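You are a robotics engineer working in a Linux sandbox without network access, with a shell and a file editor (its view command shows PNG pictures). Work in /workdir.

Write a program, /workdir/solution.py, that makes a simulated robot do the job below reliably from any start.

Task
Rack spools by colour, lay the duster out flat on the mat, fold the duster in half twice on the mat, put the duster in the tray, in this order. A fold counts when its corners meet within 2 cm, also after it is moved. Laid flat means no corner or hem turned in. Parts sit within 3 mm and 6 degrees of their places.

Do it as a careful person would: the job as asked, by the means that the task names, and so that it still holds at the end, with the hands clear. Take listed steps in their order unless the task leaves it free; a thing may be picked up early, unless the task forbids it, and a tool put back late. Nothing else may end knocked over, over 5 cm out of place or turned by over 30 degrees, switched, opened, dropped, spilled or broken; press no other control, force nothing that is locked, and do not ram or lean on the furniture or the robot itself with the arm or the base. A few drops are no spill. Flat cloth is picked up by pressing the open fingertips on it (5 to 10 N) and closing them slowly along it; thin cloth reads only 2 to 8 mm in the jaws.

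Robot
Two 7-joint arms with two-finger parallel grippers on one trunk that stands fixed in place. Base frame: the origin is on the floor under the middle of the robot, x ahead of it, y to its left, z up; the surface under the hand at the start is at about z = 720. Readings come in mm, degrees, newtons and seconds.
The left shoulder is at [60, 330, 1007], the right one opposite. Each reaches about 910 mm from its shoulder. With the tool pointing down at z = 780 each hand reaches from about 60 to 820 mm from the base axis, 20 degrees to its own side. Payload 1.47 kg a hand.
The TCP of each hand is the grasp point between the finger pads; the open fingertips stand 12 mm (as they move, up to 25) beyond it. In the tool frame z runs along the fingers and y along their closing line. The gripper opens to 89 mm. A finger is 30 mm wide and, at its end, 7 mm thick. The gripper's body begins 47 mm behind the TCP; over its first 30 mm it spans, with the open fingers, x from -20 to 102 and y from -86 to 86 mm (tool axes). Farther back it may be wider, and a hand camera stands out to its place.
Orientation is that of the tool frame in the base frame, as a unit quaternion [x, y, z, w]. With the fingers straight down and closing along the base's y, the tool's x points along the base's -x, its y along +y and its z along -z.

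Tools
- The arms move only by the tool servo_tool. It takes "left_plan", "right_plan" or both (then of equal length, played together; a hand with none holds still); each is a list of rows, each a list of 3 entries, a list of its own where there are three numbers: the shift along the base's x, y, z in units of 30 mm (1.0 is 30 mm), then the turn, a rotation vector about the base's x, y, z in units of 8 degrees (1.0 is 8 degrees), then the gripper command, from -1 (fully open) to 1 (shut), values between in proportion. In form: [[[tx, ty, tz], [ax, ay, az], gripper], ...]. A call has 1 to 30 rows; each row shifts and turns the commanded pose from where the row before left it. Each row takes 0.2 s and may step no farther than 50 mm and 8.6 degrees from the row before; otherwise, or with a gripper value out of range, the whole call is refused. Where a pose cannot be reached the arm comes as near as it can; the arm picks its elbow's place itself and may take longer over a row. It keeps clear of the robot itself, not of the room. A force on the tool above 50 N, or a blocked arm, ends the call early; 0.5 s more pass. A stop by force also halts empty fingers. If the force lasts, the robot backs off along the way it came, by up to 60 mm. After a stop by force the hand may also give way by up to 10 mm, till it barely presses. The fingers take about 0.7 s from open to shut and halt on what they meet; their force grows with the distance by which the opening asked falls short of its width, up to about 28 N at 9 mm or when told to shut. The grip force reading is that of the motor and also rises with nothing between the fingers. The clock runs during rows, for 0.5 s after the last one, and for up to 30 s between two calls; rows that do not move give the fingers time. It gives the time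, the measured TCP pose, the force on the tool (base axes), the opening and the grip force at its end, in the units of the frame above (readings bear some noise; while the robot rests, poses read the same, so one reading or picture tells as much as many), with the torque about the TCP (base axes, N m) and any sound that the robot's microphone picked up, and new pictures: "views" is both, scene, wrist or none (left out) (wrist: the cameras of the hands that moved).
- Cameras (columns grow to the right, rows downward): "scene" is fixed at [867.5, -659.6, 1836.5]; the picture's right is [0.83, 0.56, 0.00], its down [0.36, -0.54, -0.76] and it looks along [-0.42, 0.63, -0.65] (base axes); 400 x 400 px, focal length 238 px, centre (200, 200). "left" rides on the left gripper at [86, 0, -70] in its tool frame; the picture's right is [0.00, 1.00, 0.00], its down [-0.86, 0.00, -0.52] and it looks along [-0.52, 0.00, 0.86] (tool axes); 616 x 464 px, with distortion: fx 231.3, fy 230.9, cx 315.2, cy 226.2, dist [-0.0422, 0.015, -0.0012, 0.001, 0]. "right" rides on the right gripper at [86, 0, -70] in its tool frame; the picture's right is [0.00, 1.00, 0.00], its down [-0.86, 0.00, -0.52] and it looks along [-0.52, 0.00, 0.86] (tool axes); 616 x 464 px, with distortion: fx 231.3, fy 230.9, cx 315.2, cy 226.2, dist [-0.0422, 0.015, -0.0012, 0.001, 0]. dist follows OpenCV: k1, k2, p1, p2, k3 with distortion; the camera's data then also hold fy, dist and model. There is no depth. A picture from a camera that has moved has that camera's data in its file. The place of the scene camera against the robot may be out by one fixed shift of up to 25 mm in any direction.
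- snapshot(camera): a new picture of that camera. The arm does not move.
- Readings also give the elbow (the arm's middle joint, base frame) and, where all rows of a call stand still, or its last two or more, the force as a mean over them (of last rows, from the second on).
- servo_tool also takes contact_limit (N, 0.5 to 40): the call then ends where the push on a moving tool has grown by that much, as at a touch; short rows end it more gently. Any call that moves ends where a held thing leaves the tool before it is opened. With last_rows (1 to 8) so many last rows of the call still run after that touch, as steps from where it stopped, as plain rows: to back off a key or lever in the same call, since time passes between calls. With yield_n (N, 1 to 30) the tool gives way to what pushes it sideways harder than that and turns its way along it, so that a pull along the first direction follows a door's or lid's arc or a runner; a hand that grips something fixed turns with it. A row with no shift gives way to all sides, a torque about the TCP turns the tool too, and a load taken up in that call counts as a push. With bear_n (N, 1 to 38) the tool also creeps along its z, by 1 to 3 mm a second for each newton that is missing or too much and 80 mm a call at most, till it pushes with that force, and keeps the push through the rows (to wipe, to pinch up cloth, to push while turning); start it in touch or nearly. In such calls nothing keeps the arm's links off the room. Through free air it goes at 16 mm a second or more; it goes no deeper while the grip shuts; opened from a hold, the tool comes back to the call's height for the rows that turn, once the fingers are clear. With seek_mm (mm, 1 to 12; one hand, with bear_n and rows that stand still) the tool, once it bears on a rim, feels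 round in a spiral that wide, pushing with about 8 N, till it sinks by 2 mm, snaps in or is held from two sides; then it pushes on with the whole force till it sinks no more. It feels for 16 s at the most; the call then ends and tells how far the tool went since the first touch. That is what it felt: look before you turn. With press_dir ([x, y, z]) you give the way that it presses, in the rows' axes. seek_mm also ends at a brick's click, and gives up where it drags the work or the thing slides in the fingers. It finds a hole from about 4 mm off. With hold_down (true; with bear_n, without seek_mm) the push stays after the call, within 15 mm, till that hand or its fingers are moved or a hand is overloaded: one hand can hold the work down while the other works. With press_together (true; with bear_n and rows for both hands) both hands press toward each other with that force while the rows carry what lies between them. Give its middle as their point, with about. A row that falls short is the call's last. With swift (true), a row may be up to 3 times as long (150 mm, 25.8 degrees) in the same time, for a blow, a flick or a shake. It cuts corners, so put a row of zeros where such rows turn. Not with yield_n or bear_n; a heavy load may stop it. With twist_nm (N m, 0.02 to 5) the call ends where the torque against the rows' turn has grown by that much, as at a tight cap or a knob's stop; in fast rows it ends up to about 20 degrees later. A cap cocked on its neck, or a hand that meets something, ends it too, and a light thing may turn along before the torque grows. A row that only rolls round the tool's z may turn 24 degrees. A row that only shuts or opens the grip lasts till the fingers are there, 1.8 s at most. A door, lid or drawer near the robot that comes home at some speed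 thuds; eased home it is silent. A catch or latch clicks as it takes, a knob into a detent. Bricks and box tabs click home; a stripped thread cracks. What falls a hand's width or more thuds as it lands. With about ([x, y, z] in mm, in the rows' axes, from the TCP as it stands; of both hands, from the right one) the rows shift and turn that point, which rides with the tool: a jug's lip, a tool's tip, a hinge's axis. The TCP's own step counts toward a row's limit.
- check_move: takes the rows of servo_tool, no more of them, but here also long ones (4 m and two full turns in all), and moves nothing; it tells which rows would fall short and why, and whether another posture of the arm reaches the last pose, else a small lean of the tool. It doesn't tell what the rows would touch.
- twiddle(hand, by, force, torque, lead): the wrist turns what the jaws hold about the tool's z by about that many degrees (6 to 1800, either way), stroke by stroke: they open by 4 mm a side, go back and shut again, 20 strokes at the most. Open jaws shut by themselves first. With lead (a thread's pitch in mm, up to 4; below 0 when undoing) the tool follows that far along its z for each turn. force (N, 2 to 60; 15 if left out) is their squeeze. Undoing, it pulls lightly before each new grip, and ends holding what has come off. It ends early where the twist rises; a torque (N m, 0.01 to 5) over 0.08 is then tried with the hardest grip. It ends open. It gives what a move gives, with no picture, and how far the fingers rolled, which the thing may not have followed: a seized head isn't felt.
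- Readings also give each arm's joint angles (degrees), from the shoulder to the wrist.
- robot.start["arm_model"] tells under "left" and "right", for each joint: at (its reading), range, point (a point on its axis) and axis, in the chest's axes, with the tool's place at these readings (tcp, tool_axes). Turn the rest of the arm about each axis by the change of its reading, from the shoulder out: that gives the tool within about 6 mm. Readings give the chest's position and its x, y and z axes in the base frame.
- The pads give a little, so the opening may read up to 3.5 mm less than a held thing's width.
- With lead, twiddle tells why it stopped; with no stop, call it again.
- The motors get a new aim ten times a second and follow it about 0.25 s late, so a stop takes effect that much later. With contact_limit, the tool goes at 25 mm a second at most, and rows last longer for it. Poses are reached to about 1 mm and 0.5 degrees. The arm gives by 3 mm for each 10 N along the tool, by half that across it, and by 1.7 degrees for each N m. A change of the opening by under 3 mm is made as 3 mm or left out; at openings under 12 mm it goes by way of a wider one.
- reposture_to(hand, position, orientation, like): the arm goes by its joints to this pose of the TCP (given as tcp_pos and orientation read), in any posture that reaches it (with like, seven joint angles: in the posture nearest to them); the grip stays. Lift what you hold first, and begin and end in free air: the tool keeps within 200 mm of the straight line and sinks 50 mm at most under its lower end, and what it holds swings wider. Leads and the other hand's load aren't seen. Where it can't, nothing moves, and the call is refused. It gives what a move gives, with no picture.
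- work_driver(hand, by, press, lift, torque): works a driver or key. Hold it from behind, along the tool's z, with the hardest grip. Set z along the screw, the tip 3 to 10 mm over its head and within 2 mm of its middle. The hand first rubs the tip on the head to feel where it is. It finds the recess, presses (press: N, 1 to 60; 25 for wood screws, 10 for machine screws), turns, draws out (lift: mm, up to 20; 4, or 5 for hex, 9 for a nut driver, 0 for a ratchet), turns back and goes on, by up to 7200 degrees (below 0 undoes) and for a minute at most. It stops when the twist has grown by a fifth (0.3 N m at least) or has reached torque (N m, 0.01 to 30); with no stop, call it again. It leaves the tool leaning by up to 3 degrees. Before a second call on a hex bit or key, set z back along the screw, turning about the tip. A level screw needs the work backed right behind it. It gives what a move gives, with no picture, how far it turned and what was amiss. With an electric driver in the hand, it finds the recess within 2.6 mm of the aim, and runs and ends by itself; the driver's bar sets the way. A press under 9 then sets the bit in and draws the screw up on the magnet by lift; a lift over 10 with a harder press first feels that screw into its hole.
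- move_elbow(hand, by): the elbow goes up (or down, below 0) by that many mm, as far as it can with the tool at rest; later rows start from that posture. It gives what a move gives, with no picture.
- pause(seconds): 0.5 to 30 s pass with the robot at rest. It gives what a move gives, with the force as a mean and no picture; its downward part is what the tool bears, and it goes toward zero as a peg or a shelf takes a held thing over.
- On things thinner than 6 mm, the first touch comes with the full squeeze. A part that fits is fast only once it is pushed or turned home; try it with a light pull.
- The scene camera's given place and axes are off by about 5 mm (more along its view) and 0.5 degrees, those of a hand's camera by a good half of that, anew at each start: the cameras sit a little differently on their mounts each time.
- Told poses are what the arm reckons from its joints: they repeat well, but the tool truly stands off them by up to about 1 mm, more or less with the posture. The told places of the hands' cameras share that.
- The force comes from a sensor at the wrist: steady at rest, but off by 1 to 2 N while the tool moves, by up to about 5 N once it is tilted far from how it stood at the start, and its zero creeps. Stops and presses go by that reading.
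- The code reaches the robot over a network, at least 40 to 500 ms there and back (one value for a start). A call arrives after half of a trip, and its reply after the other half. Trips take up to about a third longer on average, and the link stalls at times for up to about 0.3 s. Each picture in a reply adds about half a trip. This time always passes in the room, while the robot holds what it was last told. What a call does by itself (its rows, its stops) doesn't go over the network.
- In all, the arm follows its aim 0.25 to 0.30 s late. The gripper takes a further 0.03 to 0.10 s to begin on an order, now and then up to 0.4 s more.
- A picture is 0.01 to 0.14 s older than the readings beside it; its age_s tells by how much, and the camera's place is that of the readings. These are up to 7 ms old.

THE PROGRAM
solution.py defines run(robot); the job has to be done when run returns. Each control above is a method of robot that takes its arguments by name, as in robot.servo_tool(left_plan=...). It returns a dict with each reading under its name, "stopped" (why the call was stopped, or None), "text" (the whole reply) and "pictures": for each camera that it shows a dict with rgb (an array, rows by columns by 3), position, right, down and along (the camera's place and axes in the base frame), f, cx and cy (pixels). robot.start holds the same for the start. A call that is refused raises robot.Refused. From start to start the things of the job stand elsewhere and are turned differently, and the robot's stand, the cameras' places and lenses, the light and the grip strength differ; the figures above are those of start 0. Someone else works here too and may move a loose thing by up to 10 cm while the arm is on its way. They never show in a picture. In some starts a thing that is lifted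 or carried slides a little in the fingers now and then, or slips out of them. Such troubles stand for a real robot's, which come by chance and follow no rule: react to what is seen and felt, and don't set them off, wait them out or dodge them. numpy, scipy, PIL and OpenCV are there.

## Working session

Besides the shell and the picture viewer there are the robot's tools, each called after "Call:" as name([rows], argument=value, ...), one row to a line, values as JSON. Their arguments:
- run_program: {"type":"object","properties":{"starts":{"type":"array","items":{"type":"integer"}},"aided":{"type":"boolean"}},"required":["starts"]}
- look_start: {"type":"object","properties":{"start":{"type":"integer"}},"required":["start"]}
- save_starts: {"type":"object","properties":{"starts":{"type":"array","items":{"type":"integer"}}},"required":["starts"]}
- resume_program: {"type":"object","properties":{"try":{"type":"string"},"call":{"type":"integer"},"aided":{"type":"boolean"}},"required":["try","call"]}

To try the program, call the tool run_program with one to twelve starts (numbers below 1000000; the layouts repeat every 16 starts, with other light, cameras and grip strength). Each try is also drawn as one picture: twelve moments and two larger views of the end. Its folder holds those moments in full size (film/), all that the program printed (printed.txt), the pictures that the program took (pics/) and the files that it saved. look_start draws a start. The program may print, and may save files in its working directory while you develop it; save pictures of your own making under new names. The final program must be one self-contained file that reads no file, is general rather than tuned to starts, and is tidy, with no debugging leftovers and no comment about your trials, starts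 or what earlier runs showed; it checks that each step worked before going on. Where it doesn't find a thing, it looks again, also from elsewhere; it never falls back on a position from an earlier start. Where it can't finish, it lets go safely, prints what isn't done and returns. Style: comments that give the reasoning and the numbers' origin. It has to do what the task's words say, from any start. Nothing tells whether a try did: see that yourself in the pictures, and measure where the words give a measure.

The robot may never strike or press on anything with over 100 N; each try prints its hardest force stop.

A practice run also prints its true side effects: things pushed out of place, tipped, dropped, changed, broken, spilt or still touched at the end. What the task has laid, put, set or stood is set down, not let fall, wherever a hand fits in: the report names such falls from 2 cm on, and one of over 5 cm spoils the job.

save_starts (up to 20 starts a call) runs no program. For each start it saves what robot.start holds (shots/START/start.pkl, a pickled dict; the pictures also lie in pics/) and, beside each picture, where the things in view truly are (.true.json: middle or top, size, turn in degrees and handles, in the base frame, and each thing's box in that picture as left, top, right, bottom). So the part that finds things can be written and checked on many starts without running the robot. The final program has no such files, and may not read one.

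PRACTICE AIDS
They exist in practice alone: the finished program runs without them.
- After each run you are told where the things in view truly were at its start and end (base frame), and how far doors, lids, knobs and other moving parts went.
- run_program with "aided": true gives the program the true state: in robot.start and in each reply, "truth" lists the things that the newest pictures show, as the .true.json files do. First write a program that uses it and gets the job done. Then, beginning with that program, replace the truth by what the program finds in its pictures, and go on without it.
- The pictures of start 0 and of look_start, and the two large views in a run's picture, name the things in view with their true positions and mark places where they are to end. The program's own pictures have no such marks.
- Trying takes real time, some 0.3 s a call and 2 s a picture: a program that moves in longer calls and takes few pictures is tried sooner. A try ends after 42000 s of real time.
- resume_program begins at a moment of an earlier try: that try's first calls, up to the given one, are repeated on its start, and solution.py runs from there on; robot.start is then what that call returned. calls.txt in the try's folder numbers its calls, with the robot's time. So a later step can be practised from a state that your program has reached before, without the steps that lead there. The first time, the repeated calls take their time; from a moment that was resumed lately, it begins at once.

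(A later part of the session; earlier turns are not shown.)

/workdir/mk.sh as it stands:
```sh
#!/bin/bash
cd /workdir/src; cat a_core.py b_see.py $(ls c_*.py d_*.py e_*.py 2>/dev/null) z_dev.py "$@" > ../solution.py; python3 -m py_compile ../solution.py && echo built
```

```bash
cd /workdir; sed -n 1,290p src/c_cloth.py
```

```text
# The duster's hems, long and short, as the cameras see them when it lies flat.
HEMS = np.array([291.0, 273.0])

Stroke = namedtuple("Stroke", "start end yaw slant skim", defaults=(V(0, 0), V(0, 0)))


class Duster:
    def __init__(self, arms, mat):
        self.arms, self.mat = arms, V(*mat[:2])
        self.tray, self.hems = None, HEMS
        self.folded, self.bias = False, True

    def held(self, h):
        return self.arms.asked[h] == 0 and 1.5 < self.arms.gap(h) < 14

    def rise(self, *hands):
        arms = self.arms
        low = [h for h in hands if arms.pos(h)[2] < 825]
        if low:
            arms.move({h: dict(z=835, lean=lean_for(h, V(*arms.pos(h)[:2], 835), base=arms.yaw_lean(h)[1], limit=638)) for h in low})

    def survey(self, tag=""):
        self.rise(L, R)
        views = []
        for x, z, yaw in ((-55, 1070, 25), (60, 1020, 155)):
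            views += look_from(self.arms, {h: (*(self.mat + V(x, 26 + 155 * SIDE[h])), z, yaw * SIDE[h]) for h in HANDS})
        o = Outline(views, self.mat)
        say_cloth("LOOK " + tag, o)  # dev
        return o

    def pinch_aim(self, h, xy, z, yaw, w):
        """Both fingertips must bear, so the hand leans only square to their closing line: to reach, or to lift its camera off the rack."""
        lean = lean_for(h, V(*xy, 750), along=direction(yaw), limit=634)
        leans = [lean - direction(yaw) * more for more in (0, 10, 20)]
        return tips_at(xy, z, yaw, next((a for a in leans if self.arms.room(**tips_at(xy, MAT_Z, yaw, a, w)) > 8), lean), w)

    def can_pinch(self, h, xy, yaw, w):
        """Within reach, with room for the hand and no finger on the tray's rim."""
        aim = self.pinch_aim(h, xy, MAT_Z, yaw, w)
        fingers = from_tray(self.tray, [xy + direction(yaw) * a + direction(yaw + 90) * b for a in (-15, 15) for b in (-w / 2 - 8, 0, w / 2 + 8)])
        return (yaw_room(h, yaw, xy) > 5 and -40 < aim["lean"] @ direction(yaw) < 19 and (fingers.max() < 102 or fingers.min() > 118)
                and self.arms.room(**aim) > 3 and all(stretch_of(h, aim["p"] + V(0, 0, up), aim["lean"]) < 644 for up in (0, 60)))

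    def pinch_yaw(self, h, xy, best, w, slack=24):
        """The yaw nearest to the best one at which the hand can pinch here; None if there is none."""
        yaws = (wind(h, best + off, xy) for off in sorted(range(-slack, slack + 1, 12), key=abs))
        return next((yaw for yaw in yaws if self.can_pinch(h, xy, yaw, w)), None)

    def nip(self, spots, w):
        """spots: hand -> (xy, yaw). Presses the open fingertips on the cloth and shuts them slowly. Gives the hands that caught none."""
        arms = self.arms
        def aims(height):
            return {h: self.pinch_aim(h, xy, MAT_Z + height, yaw, w) for h, (xy, yaw) in spots.items()}
        still = {h: {} for h in spots}
        if any(arms.pos(h)[2] > 800 for h in spots):
            arms.travel(aims(85))
        else:
            arms.move({h: dict(d=V(0, 0, 15)) for h in spots}, {h: dict(w=w) for h in spots}, may_stop=True)
        arms.move(aims(26))
        arms.move(aims(2), step=5, contact_limit=12, may_stop=True)
        for _ in range(3):
            arms.move(still | {"rows": 3}, bear_n=7)
            arms.move(still, {h: dict(w=min(arms.asked[h], 18)) for h in spots} | {"rows": 3}, {h: dict(w=0) for h in spots}, bear_n=7, may_stop=True)
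            if all(arms.gap(h) < 14 for h in spots):
                break
        say(f"pinch w{w}", spots)  # dev
        return [h for h in spots if not self.held(h)]

    def pinch(self, h, xy, best_yaw, w, onward, slack=24):
        """After a miss, tries again a little farther on and wider. Gives the yaw."""
        for k in range(3):
            spot, wide = xy + onward * k, min(w + 5 * k, 84)
            yaw = self.pinch_yaw(h, spot, best_yaw, wide, slack)
            if yaw is None:
                raise Trouble("the hand can't get at the duster")
            if not self.nip({h: (spot, yaw)}, wide):
                return yaw
        raise Trouble("the fingers found no cloth")

    def carry(self, *legs, **options):
        hands = [h for h in HANDS if any(h in leg for leg in legs) and self.held(h)]
        self.arms.move(*legs, **options)
        if any(self.arms.gap(h) < 0.8 for h in hands):
            raise Trouble("the duster slipped")

    def hold_at(self, h, xy, height, yaw, w=0):
        """The aim for the fingertips at this height over the mat, leaning only as far as the reach needs."""
        return tips_at(xy, MAT_Z + height, yaw, lean_for(h, V(*xy, MAT_Z + height + 26)), w)

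    def let_go(self, *hands):
        self.arms.move({h: dict(w=40) for h in hands}, {h: {} for h in hands},
                       {h: dict(d=V(0, 0, 40 * (self.arms.pos(h)[2] < 900))) for h in hands} | {"step": 15}, may_stop=True)
        self.rise(*hands)

    @staticmethod
    def arc(length):
        """(run, height) points that lay a hanging length down so that its end trails and nothing piles up."""
        return [(length * (np.sin(a) + 0.06 * a), 5 + length * np.cos(a) * (1 - 0.25 * np.sin(2 * a))) for a in np.radians(np.arange(0, 91, 15))]

    def tauten(self, most, back):
        """Draws the hands apart until the cloth pulls, then gives some slack again."""
        arms = self.arms
        u = unit((arms.tips(L) - arms.tips(R)) * [1, 1, 0])
        self.carry({h: dict(d=u * SIDE[h] * most / 2) for h in HANDS} | {"step": 2.5}, contact_limit=2.5, may_stop=True)
        say("taut", HANDS)  # dev
        self.carry({h: dict(d=-u * SIDE[h] * back / 2) for h in HANDS})
        return norm((arms.tips(L) - arms.tips(R))[:2])

    def glance(self, h, tag=""):
        """The outline as one hand sees it while the other keeps hold."""
        self.rise(h)
        p = V(*(self.mat + V(-70, 70 * SIDE[h])), 1030)
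        self.arms.travel({h: dict(p=p, yaw=0, lean=lean_for(h, p), w=OPEN)}, {h: {}, "rows": 2}, views="wrist")
        self.arms.tidy(h)
        o = Outline([self.arms.view(h)], self.mat)
        say_cloth(tag, o)  # dev
        return o

    def drag(self, strokes):
        """strokes: hand -> Stroke. Shut fingertips press lightly and take the top layer along; they slip once it is taut."""
        arms = self.arms

        def aim(h, height):
            s = strokes[h]
            farthest = max((s.start - s.slant * 25, s.end + s.skim), key=lambda q: norm(q - SHOULDER[h][:2]))
            lean = lean_for(h, V(*farthest, 750), limit=630)
            edge = direction(s.yaw) * np.clip(2 * lean @ direction(s.yaw), -13, 13)
            return tips_at(s.start + edge - s.slant * min(height, 25), MAT_Z + height, s.yaw, lean, 0)
        still = {h: {} for h in strokes}
        arms.travel({h: aim(h, 90) for h in strokes})
        arms.move({h: aim(h, 25) for h in strokes})
        arms.move({h: aim(h, 2) for h in strokes}, step=5, contact_limit=12, may_stop=True)
        arms.move(still | {"rows": 3}, bear_n=3)
        arms.move({h: dict(d=V(*(s.end - s.start), 0)) for h, s in strokes.items()}, step=5, bear_n=3, contact_limit=15, may_stop=True)
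        say("drag", strokes)  # dev
        if any(norm(s.skim) for s in strokes.values()):
            arms.move({h: dict(d=V(0, 0, 4)) for h in strokes}, still, {h: dict(d=V(*s.skim, 0)) for h, s in strokes.items()}, still,
                      {h: dict(d=V(0, 0, -3)) for h in strokes}, step=5, may_stop=True)
            arms.move(still | {"rows": 4}, bear_n=7)
        arms.move({h: dict(d=V(0, 0, 90)) for h in strokes})

    def park(self, h):
        self.rise(h)
        p = V(self.mat[0] - 120, SIDE[h] * max(SIDE[h] * self.mat[1] + 400, 250), 1000)
        self.arms.travel({h: dict(p=p, yaw=90 * SIDE[h], lean=(0, 0), w=OPEN)})
        self.arms.tidy(h)

    def search(self):
        """Finds the duster anywhere on the bench, and gives its outline from straight above."""
        self.park(R)
        self.rise(L)
        try:
            self.tray = find_tray(self.arms, self.mat)
        except Trouble:
            if self.tray is None:
                raise
        for place in ((-60, 180), (-60, -50), (-60, 400), (80, 120)):
            try:
                o = Outline([look_down(self.arms, self.mat + place, 1100)], self.mat, TABLE_Z + 2)
                for back, z in ((0, 930), (40, 1030), (80, 1110))[int(o.area > 30000):]:
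                    o = Outline([look_down(self.arms, o.centre - V(0, back), z)], self.mat, TABLE_Z + 2)
                    if o.whole:
                        break
                say_cloth("found", o)  # dev
                return o
            except Trouble:
                pass
        raise Trouble("the duster is not in sight")

    def corner_yaw(self, tip, inward):
        """The left hand's yaw for a pinch that closes across this corner; None if it can't get there."""
        return self.pinch_yaw(L, tip + inward * 21, heading(inward), 50)

    def take_tip(self, h, tip, inward):
        self.pinch(h, tip + inward * 21, heading(inward), 40, inward * 6)

    def take_hold(self, o):
        """The left hand takes a corner or, where none lies free, the top layer. True if it is a corner."""
        def cost(c):
            wrong = o.area > 0.6 * HEMS.prod() and ((c - o.centre).prod() > 0) != self.bias
            return 100 * wrong + 500 * (self.corner_yaw(c, o.wedge(c, 26)[0]) is None)
        tip, inward = o.best_corner(cost)
        say(f"corner {tip.round()} out {heading(-inward):.0f}")  # dev
        if not self.folded and self.corner_yaw(tip, inward) is not None:
            self.take_tip(L, *self.draw_out(tip, inward))
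            return True
        tip = o.corners()[0]
        inward = unit(o.centre - tip)
        self.pinch(L, tip + inward * 50 if self.folded else o.centre, heading(inward), 56, inward * 8, 180)
        self.folded = False
        return False

    def draw_out(self, tip, inward):
        """Slides a corner clear of the heap, so that the pinch takes no other layer with it. Gives the corner anew."""
        end = tip - inward * 45
        if from_tray(self.tray, end) < 135 or not all(end - self.mat > (-215, -160)) or end[0] > self.mat[0] + 200:
            return tip, inward
        self.drag({L: Stroke(tip + inward * 14, end, self.corner_yaw(tip, inward))})
        o = Outline([look_down(self.arms, tip, 930)], self.mat, TABLE_Z + 2)
        tip = o.sharpen(max(o.rim, key=lambda c: -c @ inward - 0.3 * norm(c - end)))
        return tip, o.wedge(tip, 26)[0]

    def shake(self, hands, *ways):
        """Shakes out the folds that lock each other in the hanging cloth: quick jerks, then swings at its own pace of 0.8 s."""
        jerks, swings = (70, -140, 140, -140, 140, -140, 70), (70, -70, -70, 70) * 3
        steps = [way * s for way in ways for s in jerks] + [ways[0] * s for s in swings]
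        self.carry(*[{h: dict(d=V(*d, 0)) for h in hands} for d in steps], step=149, swift=True)
        self.carry({h: {} for h in hands} | {"rows": 8})

    def trail(self):
        """Hangs the duster from the left hand and trails it over the mat; gives the far tip, which then is a corner, and the way in."""
        arms, mat = self.arms, self.mat
        hang = V(470, mat[1] + 20)
        lean = lean_for(L, V(*hang + (70, -70), MAT_Z + 456))
        self.carry({L: dict(d=V(0, 0, 48)), "step": 20}, {L: self.hold_at(L, arms.tips(L)[:2] * 0.6 + hang * 0.4, 300, arms.yaw_lean(L)[0])},
                   {L: tips_at(hang, MAT_Z + 430, 270, lean, 0)})
        self.shake([L], V(1, 0), V(0, 1))
        start = mat + V(-70, -100)
        self.carry({L: self.hold_at(L, start, 400, 270)}, *[{L: self.hold_at(L, start + V(0, run), height, 270)} for run, height in self.arc(350)], step=30)
        o = self.glance(R, "trail")
        held = arms.tips(L)[:2]
        tip = max(o.polygon, key=lambda c: norm(c - held) - 0.3 * max(o.wedge(c, 25)[1], 100))
        say(f"tip {tip.round()} angle {o.wedge(tip)[1]:.0f} length {norm(tip - held):.0f}")  # dev
        return tip, o.wedge(tip)[0]

    def double(self, o):
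        """Takes two opposite corners, draws them apart and lays the duster down as a triangle; the left hand keeps hold."""
        arms, mat = self.arms, self.mat
        trusted, least = self.take_hold(o), 378

        def both(x, height):
            return {h: self.hold_at(h, mat + V(x, 35 + SIDE[h] * span / 2), height, 270 if h == L else -90) for h in HANDS}
        for _ in range(6):
            self.park(R)
            tip, inward = self.trail()
            if not trusted or norm(tip - arms.tips(L)[:2]) < 300:
                self.let_go(L)
                self.park(R)
                self.take_tip(L, tip, inward)
                trusted = True
                continue
            self.pinch(R, tip + inward * 22, heading(-inward), 56, inward * 8)
            span = norm((arms.tips(L) - arms.tips(R))[:2]) - 15
            self.carry({h: dict(d=V(0, -SIDE[h] * 7, 40)) for h in HANDS} | {"step": 20}, both(min(520 - mat[0], 0), 250), step=30)
            span = self.tauten(max(400 - span, 20), 25)
            say(f"span {span + 25:.0f}")  # dev
            self.shake(HANDS, V(1, 0))
            if span + 25 > least:
                self.bias = span + 25 > 383
                self.carry(both(80, 240), *[both(80 - run, height) for run, height in self.arc(195)], step=30)
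                self.let_go(R)
                return
            self.let_go(R)
            trusted, least = False, least - 20
        raise Trouble("the duster stays bunched")

    def take_across(self, tip, inward):
        """The right hand pinches a corner with its fingers closing along the diagonal."""
        self.pinch(R, tip + inward * 43, heading(perp(inward)), 48, inward * 4)

    def take_apex(self):
        """Two corners lie at the triangle's apex: swings the upper one aside about the held corner and pinches it."""
        first = self.glance(R, "triangle")
        apex = first.rim[np.argmax(first.rim[:, 0])]
        hem = apex - self.arms.tips(L)[:2]
        back, hem = np.clip(norm(hem) - 180, 55, 90), unit(hem)
        spot = apex - hem * back - perp(hem) * 45
        for k in range(3):
            self.drag({R: Stroke(spot, spot + perp(hem) * (60 if k == 0 else 45), 0)})
            o = self.glance(R, "drawn")
            tip = o.sharpen(o.rim[np.argmax(o.rim @ (perp(hem) + 0.5 * hem))])
            clear = np.linalg.norm(first.rim - tip, axis=1).min()
            say(f"advance {clear:.0f}")  # dev
            if clear > 50 - 12 * k:
                return self.take_across(tip, o.wedge(tip)[0])
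        raise Trouble("the upper corner does not come free")

    def spread(self):
        """Lifts the duster by the two neighbouring corners that the hands hold, and lays it out away from the robot."""
        arms, mat = self.arms, self.mat
        grip, edge = arms.tips(L)[:2], (arms.tips(L) - arms.tips(R))[:2]
        span, turn = norm(edge) - 10, 87 - heading(edge)
        yaw = {h: arms.yaw_lean(h)[0] for h in HANDS}

        def both(xy, height, part, up):
            across = direction(87 - turn * (1 - part))
            at = {L: xy, R: xy - across * span}
            base = {L: -perp(across) * min(60 * up, np.degrees(np.arcsin(np.clip((xy[0] - 215) / 273, 0, 1)))), R: across * 45 * up}
```

```bash
cd /workdir; sed -n 290,544p src/c_cloth.py; cat src/r7.py src/r9.py src/z_dev.py
```

```text
            base = {L: -perp(across) * min(60 * up, np.degrees(np.arcsin(np.clip((xy[0] - 215) / 273, 0, 1)))), R: across * 45 * up}
            yaws = {L: yaw[L] + turn * part, R: yaw[R] + turn * part + 45 * up}
            z = {L: MAT_Z + height, R: MAT_Z + height - 25 * up}
            return {h: tips_at(at[h], z[h], yaws[h], lean_for(h, V(*at[h], z[h] + 26), base=base[h]), 0) for h in HANDS}
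        hang, start = V(510, mat[1] + 146), mat + V(-157, 146)
        self.carry(both(grip, 60, 0, 0.1) | {"step": 20}, both((grip + hang) / 2, 200, 0.5, 0.6), both(hang, 320, 1, 1), step=30)
        span = self.tauten(max(280 - span, 20), 10)
        self.shake(HANDS, V(1, 0))
        arms.call("snapshot", camera="scene"); say_cloth("hanging"); say_joints()  # dev
        self.carry(both(start, 290, 1, 1), {h: {} for h in HANDS} | {"rows": 4})
        legs = []
        for run, height in ((0, 262), (22, 225), (80, 190), (150, 155), (215, 112), (265, 62), (295, 15)):
            up = height / 270
            legs.append(both(start + V(run, 0), height, 1, up) | {R: both(start + V(run * 0.92, 0), max(height, 50), 1, up)[R]})
        self.carry(*legs, step=30)
        out = direction(yaw[R] + turn + 90)
        xy = arms.tips(R)[:2] - out * 31
        lean = lean_for(R, V(*xy, 750), base=out * 10)
        self.carry({L: dict(z=arms.pos(L)[2] - 12), R: tips_at(xy, MAT_Z + 5, yaw[R] + turn, lean, 0), "step": 9})
        arms.move({R: dict(w=30, d=V(0, 0, 4)), "rows": 3}, {R: dict(d=V(*-out * 20, 60)), "step": 15}, may_stop=True)
        self.unpinch(L)

    def take_far_corners(self, o):
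        right, left = o.tips()[1:3]
        self.take_tip(L, left, o.wedge(left)[0])
        self.take_across(right, o.wedge(right)[0])

    def unpinch(self, h):
        """Opens the fingers while they press down, so that they draw the pinched ridge flat again."""
        self.arms.move({h: {}, "rows": 3}, bear_n=5)
        self.arms.move({h: dict(w=36, d=V(0, 0, -2.2)), "rows": 4}, {h: dict(w=50, d=V(0, 0, -2.3)), "rows": 3}, may_stop=True)
        say("unpinch", HANDS)  # dev
        self.arms.move({h: dict(d=V(0, 0, 90))}, may_stop=True)

    def stroke(self, h, corner, tip, inward, shift, how):
        """The stroke that takes a corner's tip by this shift."""
        depth = dict(plain=10, under=14, up=28, roll=25)[how]
        start, early = tip + inward * depth, shift / (2 if how == "up" else 1)
        end = self.mat + np.clip(start + early - inward * 10 * (how == "under") - self.mat, (-170, -160), 170)
        yaw = wind(h, heading(inward) + (90 if corner % 2 else -90), start)
        return Stroke(start, end, yaw, inward * (how == "under"), (shift - early - inward * 22) * (how == "up"))

    def smooth(self, fresh=True):
        """Strokes the corners until the duster lies flat in the mat's middle. Gives its corners."""
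        done, faults, last = [], [], ["plain", "roll" if fresh else "plain", "plain", "plain"]
        for k in range(16):
            o = self.survey(f"smooth {k}")
            if o.area < 0.55 * HEMS.prod():
                break
            (q, gaps, dent), tips = o.frame(), o.tips()
            lifts = V(*map(o.lift, tips))
            sides = np.linalg.norm(q - np.roll(q, -1, 0), axis=1)
            hems = HEMS if sides[0] + sides[2] > sides[1] + sides[3] else HEMS[::-1]
            home = self.mat + V(0, 164 - hems[1] / 2) + SQUARE * (hems / 2 + 2)
            off = home.mean(0) - o.centre
            placed = abs(q - self.mat).max() < 178 and q[:, 1].min() > self.mat[1] - 150
            fault = max(dent, gaps.max() - 2, (np.tile(hems, 2) - sides).max() / 2, lifts.max() - 6)
            say(f"sides {sides.round()} dent {dent:.0f} gaps {gaps.round()} lifts {lifts.round()} angles {[round(o.wedge(t, 16)[1]) for t in tips]} off {off.round()} fault {fault:.1f}")  # dev
            if placed and fault < 5:
                self.hems = hems
                return q
            faults.append(fault)
            if k > 5 and min(faults[-5:]) > 0.8 * min(faults[:-5]):
                break
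            axes = unit(V(np.sum(SQUARE * hems * tips), np.sum((SQUARE * hems)[:, ::-1] * (-1, 1) * tips)))
            axes = np.array([axes, perp(axes)])
            hows = ["under" if how == "roll" else "plain" for how in last]
            for i in range(4):
                if hows[i] == "plain" and o.area > 0.92 * HEMS.prod():
                    blunt = gaps[i] > 7 and o.wedge(tips[i], 16)[1] > 118
                    if blunt and (lifts[i] < 9 or gaps[i] > 20 or last[i] == "up"):
                        hows[i] = "roll"
                    elif blunt or lifts[i] > 8:
                        hows[i] = "up"
            if "roll" in hows and "under" not in hows:
                i = hows.index("roll")
                h, inward, last[i] = (R if i < 2 else L), -unit(SQUARE[i] @ axes), "roll"
                say(f"pair roll{i}")  # dev
                self.drag({h: self.stroke(h, i, q[i] + inward * gaps[i], inward, inward * np.clip(2 * gaps[i] + 5, 32, 70), "roll")})
                continue
            moves = (np.maximum(hems / 2 + 4 - SQUARE * ((tips - tips.mean(0)) @ axes.T), 0) * SQUARE) @ axes
            need = np.linalg.norm(moves, axis=1) + 2 * np.maximum(lifts - 8, 0)
            pair = max(((0, 2), (1, 3)), key=lambda p: need[list(p)].sum() * (0.5 if [p] == done[-1:] else 1))
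            if (norm(off) > 45 or (not placed and fault < 5)) and set(done[-2:]) != {(0, 3), (1, 2)}:
                pair, moves = next(p for p in ((0, 3), (1, 2))[::1 if off[0] < 0 else -1] if [p] != done[-1:]), home - tips
            done.append(pair)
            for i in pair:
                last[i] = "plain" if hows[i] == "roll" else hows[i]
            say("pair " + "".join(f"{i}{last[i][:2]}".replace("pl", "") for i in pair))  # dev
            self.drag({h: self.stroke(h, i, tips[i], o.wedge(tips[i], 26)[0], moves[i], last[i]) for h, i in zip((R, L), pair)})
        raise Trouble("the duster does not come flat")

    def sweep_off(self, h, way):
        """Lets go of a crease and slides off it, so that the fingers take no cloth up with them."""
        xy, yaw = self.arms.tips(h)[:2] + way * 35, self.arms.yaw_lean(h)[0]
        self.arms.move({h: dict(w=30)}, {h: {}}, *[{h: self.hold_at(h, xy, height, yaw, 30)} for height in (8, 88)], step=15, may_stop=True)

    def take_middles(self, q):
        """Pinches the middles of the side hems. A miss may have dragged the hem, so that hand looks again."""
        missed, across = HANDS, perp(unit(q[1] - q[0] + q[2] - q[3]))
        for k in range(3):
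            spots = {}
            for h in missed:
                if k:
                    self.let_go(h)
                near, far = (self.glance(h, "missed").corners() if k else q)[[3, 2] if h == L else [0, 1]]
                xy = (near + far) / 2 - across * SIDE[h] * 14
                spots[h] = xy, wind(h, heading(across * SIDE[h]), xy)
            missed = self.nip(spots, 56 + 3 * k)
            if not missed:
                return
        raise Trouble("the fingers do not catch a hem")

    def fold_once(self, q):
        arms = self.arms
        self.take_middles(q)
        self.folded = True
        half = self.hems[0] / 2 + 2.5
        span = norm((arms.tips(L) - arms.tips(R))[:2])

        def both(run, height):
            return {h: self.hold_at(h, self.mat + V(run - 170, 33 + SIDE[h] * span / 2), height, 90 * SIDE[h]) for h in HANDS}
        self.carry({h: dict(d=V(0, 0, 50)) for h in HANDS}, {h: self.hold_at(h, arms.tips(h)[:2], half + 5, arms.yaw_lean(h)[0]) for h in HANDS},
                   both(0, half + 5), {h: {} for h in HANDS} | {"rows": 5}, step=20)
        angles = np.radians(np.arange(15, 91, 15))
        self.carry(*[both((half - 23) * np.sin(a) + 25 * a, 8 + (half - 23) * np.cos(a)) for a in angles], step=20)
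        self.sweep_off(R, V(1, 0))
        o = self.glance(R, "fold 1")
        q = o.corners()
        depth = np.ptp(o.rim[abs(o.rim[:, 1] - q[0][1] - 45) < 25] @ perp(unit(q[3] - q[0])))
        say(f"width {norm(q[3] - q[0]):.0f} depth {depth:.0f} right {norm(q[1] - q[0]):.0f}")  # dev
        if abs(norm(q[3] - q[0]) - self.hems[1]) > 15 or abs(depth - half) > 9:
            raise Trouble("the first fold is askew")
        return q[0], q[3]

    def fold_again(self, right, left):
        arms = self.arms
        v = unit(left - right)
        u = -perp(v)
        grip, yaw = arms.tips(L)[:2], arms.yaw_lean(L)[0]
        radius = (grip - (left + right) / 2) @ v + 2.5
        turn = []
        for deg in range(15, 181, 15):
            c, s = direction(deg)
            xy = grip + v * radius * (c - 1) + u * (9 * deg / 180 - radius * s * np.cos(np.radians(25)))
            turn.append({L: self.hold_at(L, xy, 8 + radius * s * np.sin(np.radians(25)), yaw + deg)})
        self.park(R)
        self.carry(*turn, step=20, turn=6)
        self.sweep_off(L, u)

    def packet(self, xy):
        """Looks at the twice folded duster about this spot."""
        self.rise(L)
        o = Outline([look_down(self.arms, xy, 950)], self.mat, MAT_Z + 4)
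        if norm(o.centre - xy) > 45:
            o = Outline([look_down(self.arms, o.centre, 950)], self.mat, MAT_Z + 4)
        say_cloth(f"packet {o.area / (HEMS.prod() / 4):.2f}", o)  # dev
        if not 0.86 < o.area / (HEMS.prod() / 4) < 1.14:
            raise Trouble("the duster is not folded in four")
        short, size = o.layers()
        over = size - self.hems[::-1] / 2
        say(f"layers {short} over {over.round(1)}")  # dev
        return o, short, over

    def pat(self, xy, yaw):
        """Presses down the ridge that the pinch has left."""
        self.arms.travel({L: self.pinch_aim(L, xy, MAT_Z + 70, yaw, 0)})
        self.arms.move({L: self.pinch_aim(L, xy, MAT_Z + 10, yaw, 0)}, step=10)
        self.arms.move({L: {}, "rows": 8}, bear_n=8)
        self.arms.move({L: dict(d=V(0, 0, 90))})

    def even(self, o, short):
        """Strokes the packet's top layer out to the corners below it, and irons its tip."""
        q = o.corners()
        u, v = unit(q[1] - q[0]), unit(q[3] - q[0])
        shift = -(short[0] + 2) * v - short[1] * u
        start = q[0] - shift + (u + v) * 24
        self.drag({L: Stroke(start, start + shift, wind(L, heading(u + v) + 90, start), skim=-(u + v) * 18)})

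    def carry_to_tray(self, o):
        """Gives where the packet then lies."""
        arms, q = self.arms, o.corners()
        way, diagonal = unit(q[2] - q[0]), norm(q[2] - q[0])
        spot = q[2] - way * 22
        yaw = self.pinch(L, spot, heading(-way), 84, -way * 2, 0)
        trailing = unit(unit(self.tray[:2] - o.centre) + 0.2 * way)
        goal = self.tray[:2] + trailing * (diagonal / 2 - 22)
        run = norm(goal - spot)
        try:
            self.carry(*[{L: self.pinch_aim(L, goal + (spot - goal) * min(left / run, 1), MAT_Z + height, yaw, 0)}
                         for left, height in ((run - 20, 45), (70, 45), (20, 22), (0, 5))], step=15)
        except Trouble:
            xy = arms.tips(L)[:2] - trailing * 80
            self.let_go(L)
            return xy
        self.let_go(L)
        if self.can_pinch(L, goal, yaw, 0):
            self.pat(goal, yaw)
        return self.tray[:2]

    def stow(self):
        xy, strokes = self.mat + V(-80, -35), 2
        for _ in range(7):
            self.tray = find_tray(self.arms, self.mat)
            o, short, over = self.packet(xy)
            xy, stowed = o.centre, from_tray(self.tray, o.rim).max() < 106
            say(f"stowed {stowed}")  # dev
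            look_down(self.arms, o.corners()[0] - V(30, 30), 900); look_down(self.arms, o.corners()[2], 900)  # dev
            if norm(short) > 9 and strokes or stowed and strokes == 2:
                strokes -= 1
                self.even(o, short)
            elif norm(short) > 16.5 or not -3 < over[0] < 7 or over[1] > 11.5:
                raise Trouble("the corners do not meet")
            elif stowed:
                return
            else:
                xy, strokes = self.carry_to_tray(o), 2
        raise Trouble("the duster does not go into the tray")

    def put_aside(self):
        """After trouble: lowers what the hands still hold onto the mat, lets go, and brings both hands up."""
        arms = self.arms
        high = [h for h in HANDS if self.held(h) and arms.tips(h)[2] > MAT_Z + 25]
        low = [h for h in HANDS if arms.pos(h)[2] < 825 or arms.asked[h] == 0]
        with suppress(Trouble):
            if high:
                arms.move({h: self.hold_at(h, self.mat + V(-50, 20 + 120 * SIDE[h]), 15, arms.yaw_lean(h)[0]) for h in high}, step=20, may_stop=True)
        with suppress(Trouble):
            if low:
                self.let_go(*low)
        arms.withdraw()

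    def fold_and_stow(self, attempts=10):
        """True once the duster is seen folded in the tray. After any trouble it starts anew from how the duster then lies."""
        relaid = False
        for _ in range(attempts):
            try:
                o = self.search()
                relaid = not relaid and self.bias and not self.folded and o.area > 0.8 * HEMS.prod()
                if relaid:
                    say("* relay")  # dev
                    self.take_far_corners(o)
                else:
                    self.double(o)
                    self.take_apex()
                self.spread()
                q = self.smooth()
                say("FLAT")  # dev
                self.fold_again(*self.fold_once(q))
                self.stow()
                return True
            except Trouble as trouble:
                say("TROUBLE " + str(trouble), HANDS)  # dev
                self.put_aside()
        return False


def run(robot):
    arms = Arms(robot)
    _state["arms"] = arms
    mat = find_mat(arms)
    cloth = Duster(arms, mat)
    arms.rack = [V(mat[0] + dx, mat[1] - 230, 790) for dx in (-150, 160)]
    for k in range(2):
        if cloth.fold_and_stow(1):
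            say("DUSTER True")
        if arms.last["t"] > 650:
            break


def run(robot):
    arms = Arms(robot)
    _state["arms"] = arms  # dev
    left = ["rack the spools by colour", "lay the duster flat, fold it twice and put it in the tray"]
    try:
        mat = find_mat(arms)
        duster, spools = Duster(arms, mat), Spools(arms, mat)
        duster.park(L)
        if spools.rack_all():
            say("SPOOLS True")  # dev
            left.pop(0)
            arms.rack = [spools.pegs[i][0] + V(0, 0, SPOOL_H) for i in (0, -1)]
            log("rack", [c.round(1).tolist() for c in arms.rack])  # dev
            if duster.fold_and_stow(6):
                say("DUSTER True")  # dev
                left.pop(0)
    except (Trouble, robot.Refused) as trouble:
        print("Stopped:", trouble)
    arms.withdraw()
    print("Not done: " + "; ".join(left) if left else "Done.")


# ---- development hooks
import json, time
_T0 = time.time()
_state = dict(n=0, truth=None, arms=None)


def log(*a):
    with open("log.txt", "a") as f:
        print(*a, file=f)


def _save(name, p, truth):
    open("p" + name + ".png", "wb").write(cv2.imencode(".png", np.asarray(p["rgb"])[:, :, ::-1])[1].tobytes())
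    d = {k: (v.tolist() if hasattr(v, "tolist") else v) for k, v in p.items() if k != "rgb"}
    d["truth"] = truth
    d["mount"] = _state["arms"].mount.get(name.split("_")[1], np.zeros(6)).tolist()
    d["tag"] = _state.get("tag", "")
    json.dump(d, open("p" + name + ".json", "w"))


_call = Arms.call


def _traced(self, name, **kw):
    r = _call(self, name, **kw)
    _state["n"] += 1
    _state["arms"] = self
    if r.get("pictures"):
        _state["truth"] = r.get("truth")
        for c, p in r["pictures"].items():
            _save(f"{_state['n'] + 1:03d}_{c}", p, r.get("truth"))
    if name not in ("snapshot", "check_move"):
        extra = [l for l in r["text"].split("\n") if not l.startswith(("left_", "right_", "chest", "t:", "left joints", "right joints", "stops so far"))]
        if extra and extra[0] != "taken":
            log("   !", _state["n"] + 1, " ".join(extra)[:300])
    return r


Arms.call = _traced


def truth(name, src=None):
    return [x for x in (src or _state["truth"] or []) if x["name"] == name]


def say(tag, hands=()):
    a = _state["arms"]
    s = f"[{_state['n'] + 1} t={a.last['t']:.0f}] {tag}"
    for h in hands:
        y, l = a.yaw_lean(h)
        s += f" | {h[0]} {np.round(a.pos(h)).astype(int).tolist()} y{y:.0f} l{l[0]:.0f},{l[1]:.0f} F{a.last[h + '_ft_force']} g{a.gap(h)}"
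    log(s)


def say_cloth(tag, o=None):
    d = truth("duster")
    s = f"{tag}" + (f" area {o.area / 1000:.1f}" if o is not None else "")
    if d:
        d = d[0]
        s += f" open {d['lies_open']} top {d['top_z']:.0f} " + str([[int(v) for v in c] for c in d["own_corners"]]).replace(" ", "")
    say(s)


def say_spool(tag):
    a = _state["arms"]
    s = tag
    for t in (_state["truth"] or []):
        if t["name"] == "spool" and "centre" in t and norm(V(*t["centre"]) - a.pos(R)) < 45:
            s += f" true {(V(*t['centre']) - a.pos(R)).round(1)} tilt {t.get('tilt')}"
    say(s + f" g{a.gap(R)}")


def say_joints():
    a = _state["arms"]
    log("   joints", *[np.round(a.last[h + "_joint angles"]).astype(int).tolist() for h in HANDS])
```

```bash
cd /workdir; cat src/c_bench.py; cat dev/top.py dev/sm.py dev/res2.sh
```

```text
RIM_Z = MAT_Z - 1.5


def blueness(rgb):
    c = rgb.astype(np.float32) + 4
    return (c[..., 2] - c[..., 0]) / c.sum(-1)


def rough_mat(views):
    """The big blue square on the table: x, y, turn and half side, good to some millimetres. None if it isn't seen whole."""
    plan = Plan((600, 0), (400, 700), MAT_Z, 3.0)
    mask = np.zeros(plan.xy.shape[:2], bool)
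    for view in views:
        rgb, clear = plan.draw(view)
        blue = cv2.GaussianBlur(blueness(rgb), (0, 0), 1.0)
        mask |= clear & (blue > np.median(blue[clear]) + 0.08) & (rgb[..., 1] > rgb[..., 0])
    mask = cv2.morphologyEx(mask.astype(np.uint8), cv2.MORPH_OPEN, np.ones((9, 9)))
    for rim in sorted(cv2.findContours(mask, cv2.RETR_EXTERNAL, cv2.CHAIN_APPROX_NONE)[0], key=cv2.contourArea, reverse=True):
        centre, size, turn = cv2.minAreaRect(plan.mm(rim[:, 0]).astype(np.float32))
        if 300 < min(size) and max(size) < 1.1 * min(size) and 9 * cv2.contourArea(rim) > 0.7 * size[0] * size[1]:
            return V(*centre, (turn + 45) % 90 - 45, np.mean(size) / 2)
    return None


def mat_edges(view, mat):
    """Pixels on the mat's four sides, with the side's number. Mat and table differ most in red."""
    across = np.arange(-14, 14.1, 0.5)
    found = []
    for side in range(4):
        out = direction(mat[2] + 90 * side)
        xy = mat[:2] + np.arange(15 - mat[3], mat[3] - 14, 10)[:, None, None] * perp(out) + (mat[3] + across)[:, None] * out
        rgb, clear = view.sample(level(xy, RIM_Z))
        red = cv2.blur(rgb[..., 0].astype(np.float32), (3, 1))
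        for i in np.flatnonzero(clear.all(1)):
            k = 8 + np.argmax(red[i, 12:-4] - red[i, 4:-12])
            inner, outer = rgb[i, k - 8:k - 5].mean(0), rgb[i, k + 6:k + 9].mean(0)
            if outer[0] > 1.4 * inner[0] and blueness(inner) > blueness(outer) + 0.08 and yellowness(outer) < 0.2:
                share = np.clip((red[i, k - 6:k + 7] - inner[0]) / (outer[0] - inner[0]), 0, 1)
                found.append((*view.pixels(level(xy[i, k] + out * 0.5 * (6.5 - share.sum()), RIM_Z)), side))
    return np.array(found).reshape(-1, 3)


def fit_mounts(shots, mat):
    """The two cameras' mounts and the mat that make its sides fall together in all pictures. shots: (hand, picture)."""
    edges = [mat_edges(View(pic), mat) for _, pic in shots]

    def misses(q):
        out = [q[:12] / np.tile([3, 3, 3, 0.4, 0.4, 0.4], 2)]
        for (h, pic), e in zip(shots, edges):
            if len(e):
                xy = View(pic, q[:12].reshape(2, 6)[HANDS.index(h)]).on_plane(e[:, :2], RIM_Z)[:, :2]
                out.append(np.sum((xy - q[12:14]) * direction(q[14] + 90 * e[:, 2]).T, 1) - q[15])
        return np.concatenate(out)
    fit = least_squares(misses, np.r_[np.zeros(12), mat], loss="soft_l1", f_scale=0.7, diff_step=1e-4)
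    miss = abs(fit.fun[12:])
    log("calibration", np.round(fit.x, 2).tolist(), [len(e) for e in edges], np.percentile(miss, [50, 90]).round(2))  # dev
    if len(miss) < 200 or np.median(miss) > 1.0:
        raise Trouble("the mat's sides do not agree between the pictures")
    return dict(zip(HANDS, fit.x[:12].reshape(2, 6))), fit.x[12:]


def look_from(arms, places):
    """places: hand -> (x, y, z, yaw). The still rows let the arm come to rest, as a picture is older than its pose."""
    aims = {}
    for h, (*p, yaw) in places.items():
        room = np.clip((yaw - azimuth(h, p)) * SIDE[h], 20, 340)
        aims[h] = dict(p=V(*p), yaw=azimuth(h, p) + room * SIDE[h], lean=lean_for(h, p), w=OPEN)
    arms.travel(aims, {h: {} for h in aims} | {"rows": 4}, views="wrist")
    for h in places:
        if places[h][2] > 990:
            arms.tidy(h)
    return [arms.view(h) for h in places]


def find_mat(arms):
    """Finds the mat and, from its sides as seen from three ways and heights, how the hand cameras truly sit."""
    for x, y in ((480, 0), (520, 200), (520, -200)):
        mat = rough_mat(look_from(arms, {h: (x, y + 200 * SIDE[h], 1130, 0) for h in HANDS}))
        if mat is not None:
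            break
    else:
        raise Trouble("no mat is in sight")
    shots = [(h, arms.pictures[h]) for h in HANDS]
    for ahead, aside, z, yaw in ((10, 160, 1000, 170), (-30, 130, 880, 270)):
        look_from(arms, {h: (mat[0] + ahead, mat[1] + aside * SIDE[h], z, yaw * SIDE[h]) for h in HANDS})
        shots += [(h, arms.pictures[h]) for h in HANDS]
    arms.mount, mat = fit_mounts(shots, mat)
    return mat


TRAY_SIDE, TRAY_RIM_Z = 225.0, 742.0


def tray_in(view, mat):
    """The red square in this picture, drawn at the height of its rim: x, y and turn. None if it isn't seen whole."""
    plan = Plan(mat[:2] + V(50, 250), (330, 450), TRAY_RIM_Z, 1.5)
    rgb, clear = plan.draw(view)
    c = cv2.GaussianBlur(rgb, (0, 0), 1.0).astype(np.float32) + 4
    red = clear & (c[..., 0] - c[..., 1] > 0.28 * c.sum(-1))
    for rim in cv2.findContours(red.astype(np.uint8), cv2.RETR_EXTERNAL, cv2.CHAIN_APPROX_NONE)[0]:
        centre, size, turn = cv2.minAreaRect(plan.mm(rim[:, 0]).astype(np.float32))
        if max(abs(V(*size) - TRAY_SIDE)) < 25:
            return V(*centre, (turn + 45) % 90 - 45)
    return None


def look_down(arms, xy, z):
    """The left camera's picture of this spot from nearly straight above."""
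    return look_from(arms, {L: (xy[0], xy[1] + 30, z, 90)})[0]


def find_tray(arms, mat):
    """From straight above only the rim shows in the tray's outline, so a first sight from anywhere is followed by one from there."""
    for place in ((60, 300), (0, 150), (0, 450), (100, 0)):
        tray = tray_in(look_down(arms, mat[:2] + place, 1080), mat)
        if tray is not None and (tray := tray_in(look_down(arms, tray, 980), mat)) is not None:
            say(f"tray {tray.round(1)}")  # dev
            return tray
    raise Trouble("the tray is not in sight")


def from_tray(tray, xy):
    """How far points lie from the tray's middle along its sides, whichever way is farther; 105 mm is its inner wall."""
    d = np.asarray(xy, float) - tray[:2]
    return np.maximum(abs(d @ direction(tray[2])), abs(d @ direction(tray[2] + 90)))
exec(open('/workdir/dev/off.py').read())
# top.py cols scale files : top views around the mat
cols,sc=int(sys.argv[1]),float(sys.argv[2])
T=[]
for f in files(sys.argv[3:]):
    v=load(f); d=tr(v,'duster'); m=mat_of(os.path.dirname(f))
    pl=Plan(m+V(0,25),(230,245),724,sc); im=pl.draw(v)[0]
    s=os.path.dirname(f).split('start')[-1]+' '+os.path.basename(f)[1:4]
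    if d:
        d=d[0]
        for i,c in enumerate(d['own_corners']): mark(im,pl,v.on_plane(v.pixels(c),724)[0],txt=f'{i}')
        s+=f" {d['lies_open']} t{d['top_z']-723:.0f}"
    cv2.putText(im,s,(3,im.shape[0]-6),0,.45,(255,255,255),1)
    T.append(im)
show(T,cols)
import sys,re,glob
# compact log: sm.py RUN [starts]
r=sys.argv[1]; ds=[f'runs/{r}_start{s}' for s in sys.argv[2:]] or sorted(glob.glob(f'runs/{r}_start*'),key=lambda d:int(d.split('start')[-1]))
for d in ds:
    out=f"== {d.split('start')[-1]}:"
    for l in open(d+'/log.txt'):
        m=re.match(r'\[(\d+) t=\d+\] (.*)',l)
        if not m:
            if l.startswith('   !') and 'changed by as much' not in l: out+=' !'+re.sub(r'\s+',' ',l[4:])[:60].strip()
            if l.startswith('   ~'): out+=' ~'+' '.join(l.split()[2:6]).replace('right','R').replace('left','L')
            continue
        n,t=m.groups(); op=re.search(r'open ([\d.]+)',t); op=op.group(1).lstrip('0') if op else ''
        if t.startswith('found'): out+=f'\n  @{n} {op}'
        elif t.startswith('tip'): out+=' len'+t.split('length ')[1]
        elif t.startswith('pinch'): out+=' g'+'/'.join(re.findall(r' g([\d.]+)',t))
        elif t.startswith('span'): out+=' '+t.replace(' ','')
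        elif t.startswith('triangle'): out+=f' tri@{n}'
        elif t.startswith('advance'): out+=' adv'+t.split()[1]
        elif t.startswith('LOOK'): out+=f' @{n}={op}'
        elif t.startswith('sides'): out+='/f'+str(round(float(t.split('fault ')[1])))
        elif t.startswith('pair'): out+=' p'+(t[5:] if '(' not in t else ''.join(re.findall(r'\d',t)))
        elif t.startswith('layers'): out+=' '+re.sub(r'\s+',' ',t[7:]).replace('. ',' ').replace('.]',']').replace('[ ','[').replace(' over ','')
        elif t.startswith('width'): out+='({}x{})'.format(*re.findall(r'\d+',t)[:2])
        elif t.startswith('roll'): out+=' roll'+t.split()[2]
        elif t.startswith('fold 1'): out+=f' F1@{n}'
        elif t.startswith('packet'):
            c=eval(t[t.index('[['):]) if '[[' in t else None
            import numpy as np
            out+=f' pk@{n}'+(f'={max(np.linalg.norm(np.subtract(a,b)) for a in c for b in c):.0f}' if c else '')
        elif t.startswith('TROUBLE'): out+=' X('+t[8:].split(' |')[0].replace('the ','')[:32]+')'
        elif t.startswith(('FLAT','DUSTER','SPOOLS','*')): out+=' '+t.split(' |')[0]
    print(out)
#!/bin/bash
# res2.sh RUN body.py : solution for resume_program on any start of that run (calibration picked by the lens)
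cd /workdir
python3 - "$@" <<'P'
import sys,re,glob,json
r,body=sys.argv[1:3]; T={}
for d in glob.glob(f'runs/{r}_start*'):
    L=open(d+'/log.txt').read()
    c=eval(re.search(r'calibration (\[.*?\])',L).group(1)); t=[float(x) for x in re.search(r'\] tray \[(.*?)\]',L).group(1).split()]
    T[int(d.split('start')[-1])]=(c,t,json.load(open(sorted(glob.glob(d+'/p*_scene.json'))[0]))['position']) if glob.glob(d+'/p*_scene.json') else (c,t,[0,0,0])
def key(tr): return tr
T=[(c,t,key(tr)) for c,t,tr in T.values()]
open('src/_res.py','w').write(f'''

def start_up(robot):
    arms = Arms(robot)
    _state["arms"] = arms
    arms.call("snapshot", camera="scene")
    now = V(*arms.pictures["scene"]["position"])
    c, t, _ = min({T}, key=lambda e: norm(now - e[2]))
    q = V(*c)
    log("calibration", q.tolist())
    arms.mount = dict(zip(HANDS, q[:12].reshape(2, 6)))
    cloth = Duster(arms, q[12:])
    cloth.tray = V(*t)
    say(f"tray {{cloth.tray}}")
    arms.rack = [V(cloth.mat[0] + dx, cloth.mat[1] - 230, 790) for dx in (-150, 160)]
    return arms, cloth


def K(tag):
    _state["arms"].call("snapshot", camera="scene")
    d = truth("duster")[0]
    c = np.array(d["own_corners"])
    say(f"* {{tag}} {{np.linalg.norm(c[:, None] - c, axis=2).max():.0f}} top{{d['top_z'] - 723:.0f}} " + str((c - c[np.argmin(c[:, 2])]).round().astype(int).tolist()).replace(" ", ""))
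'''+open(body).read())
P
./mk.sh _res.py
```

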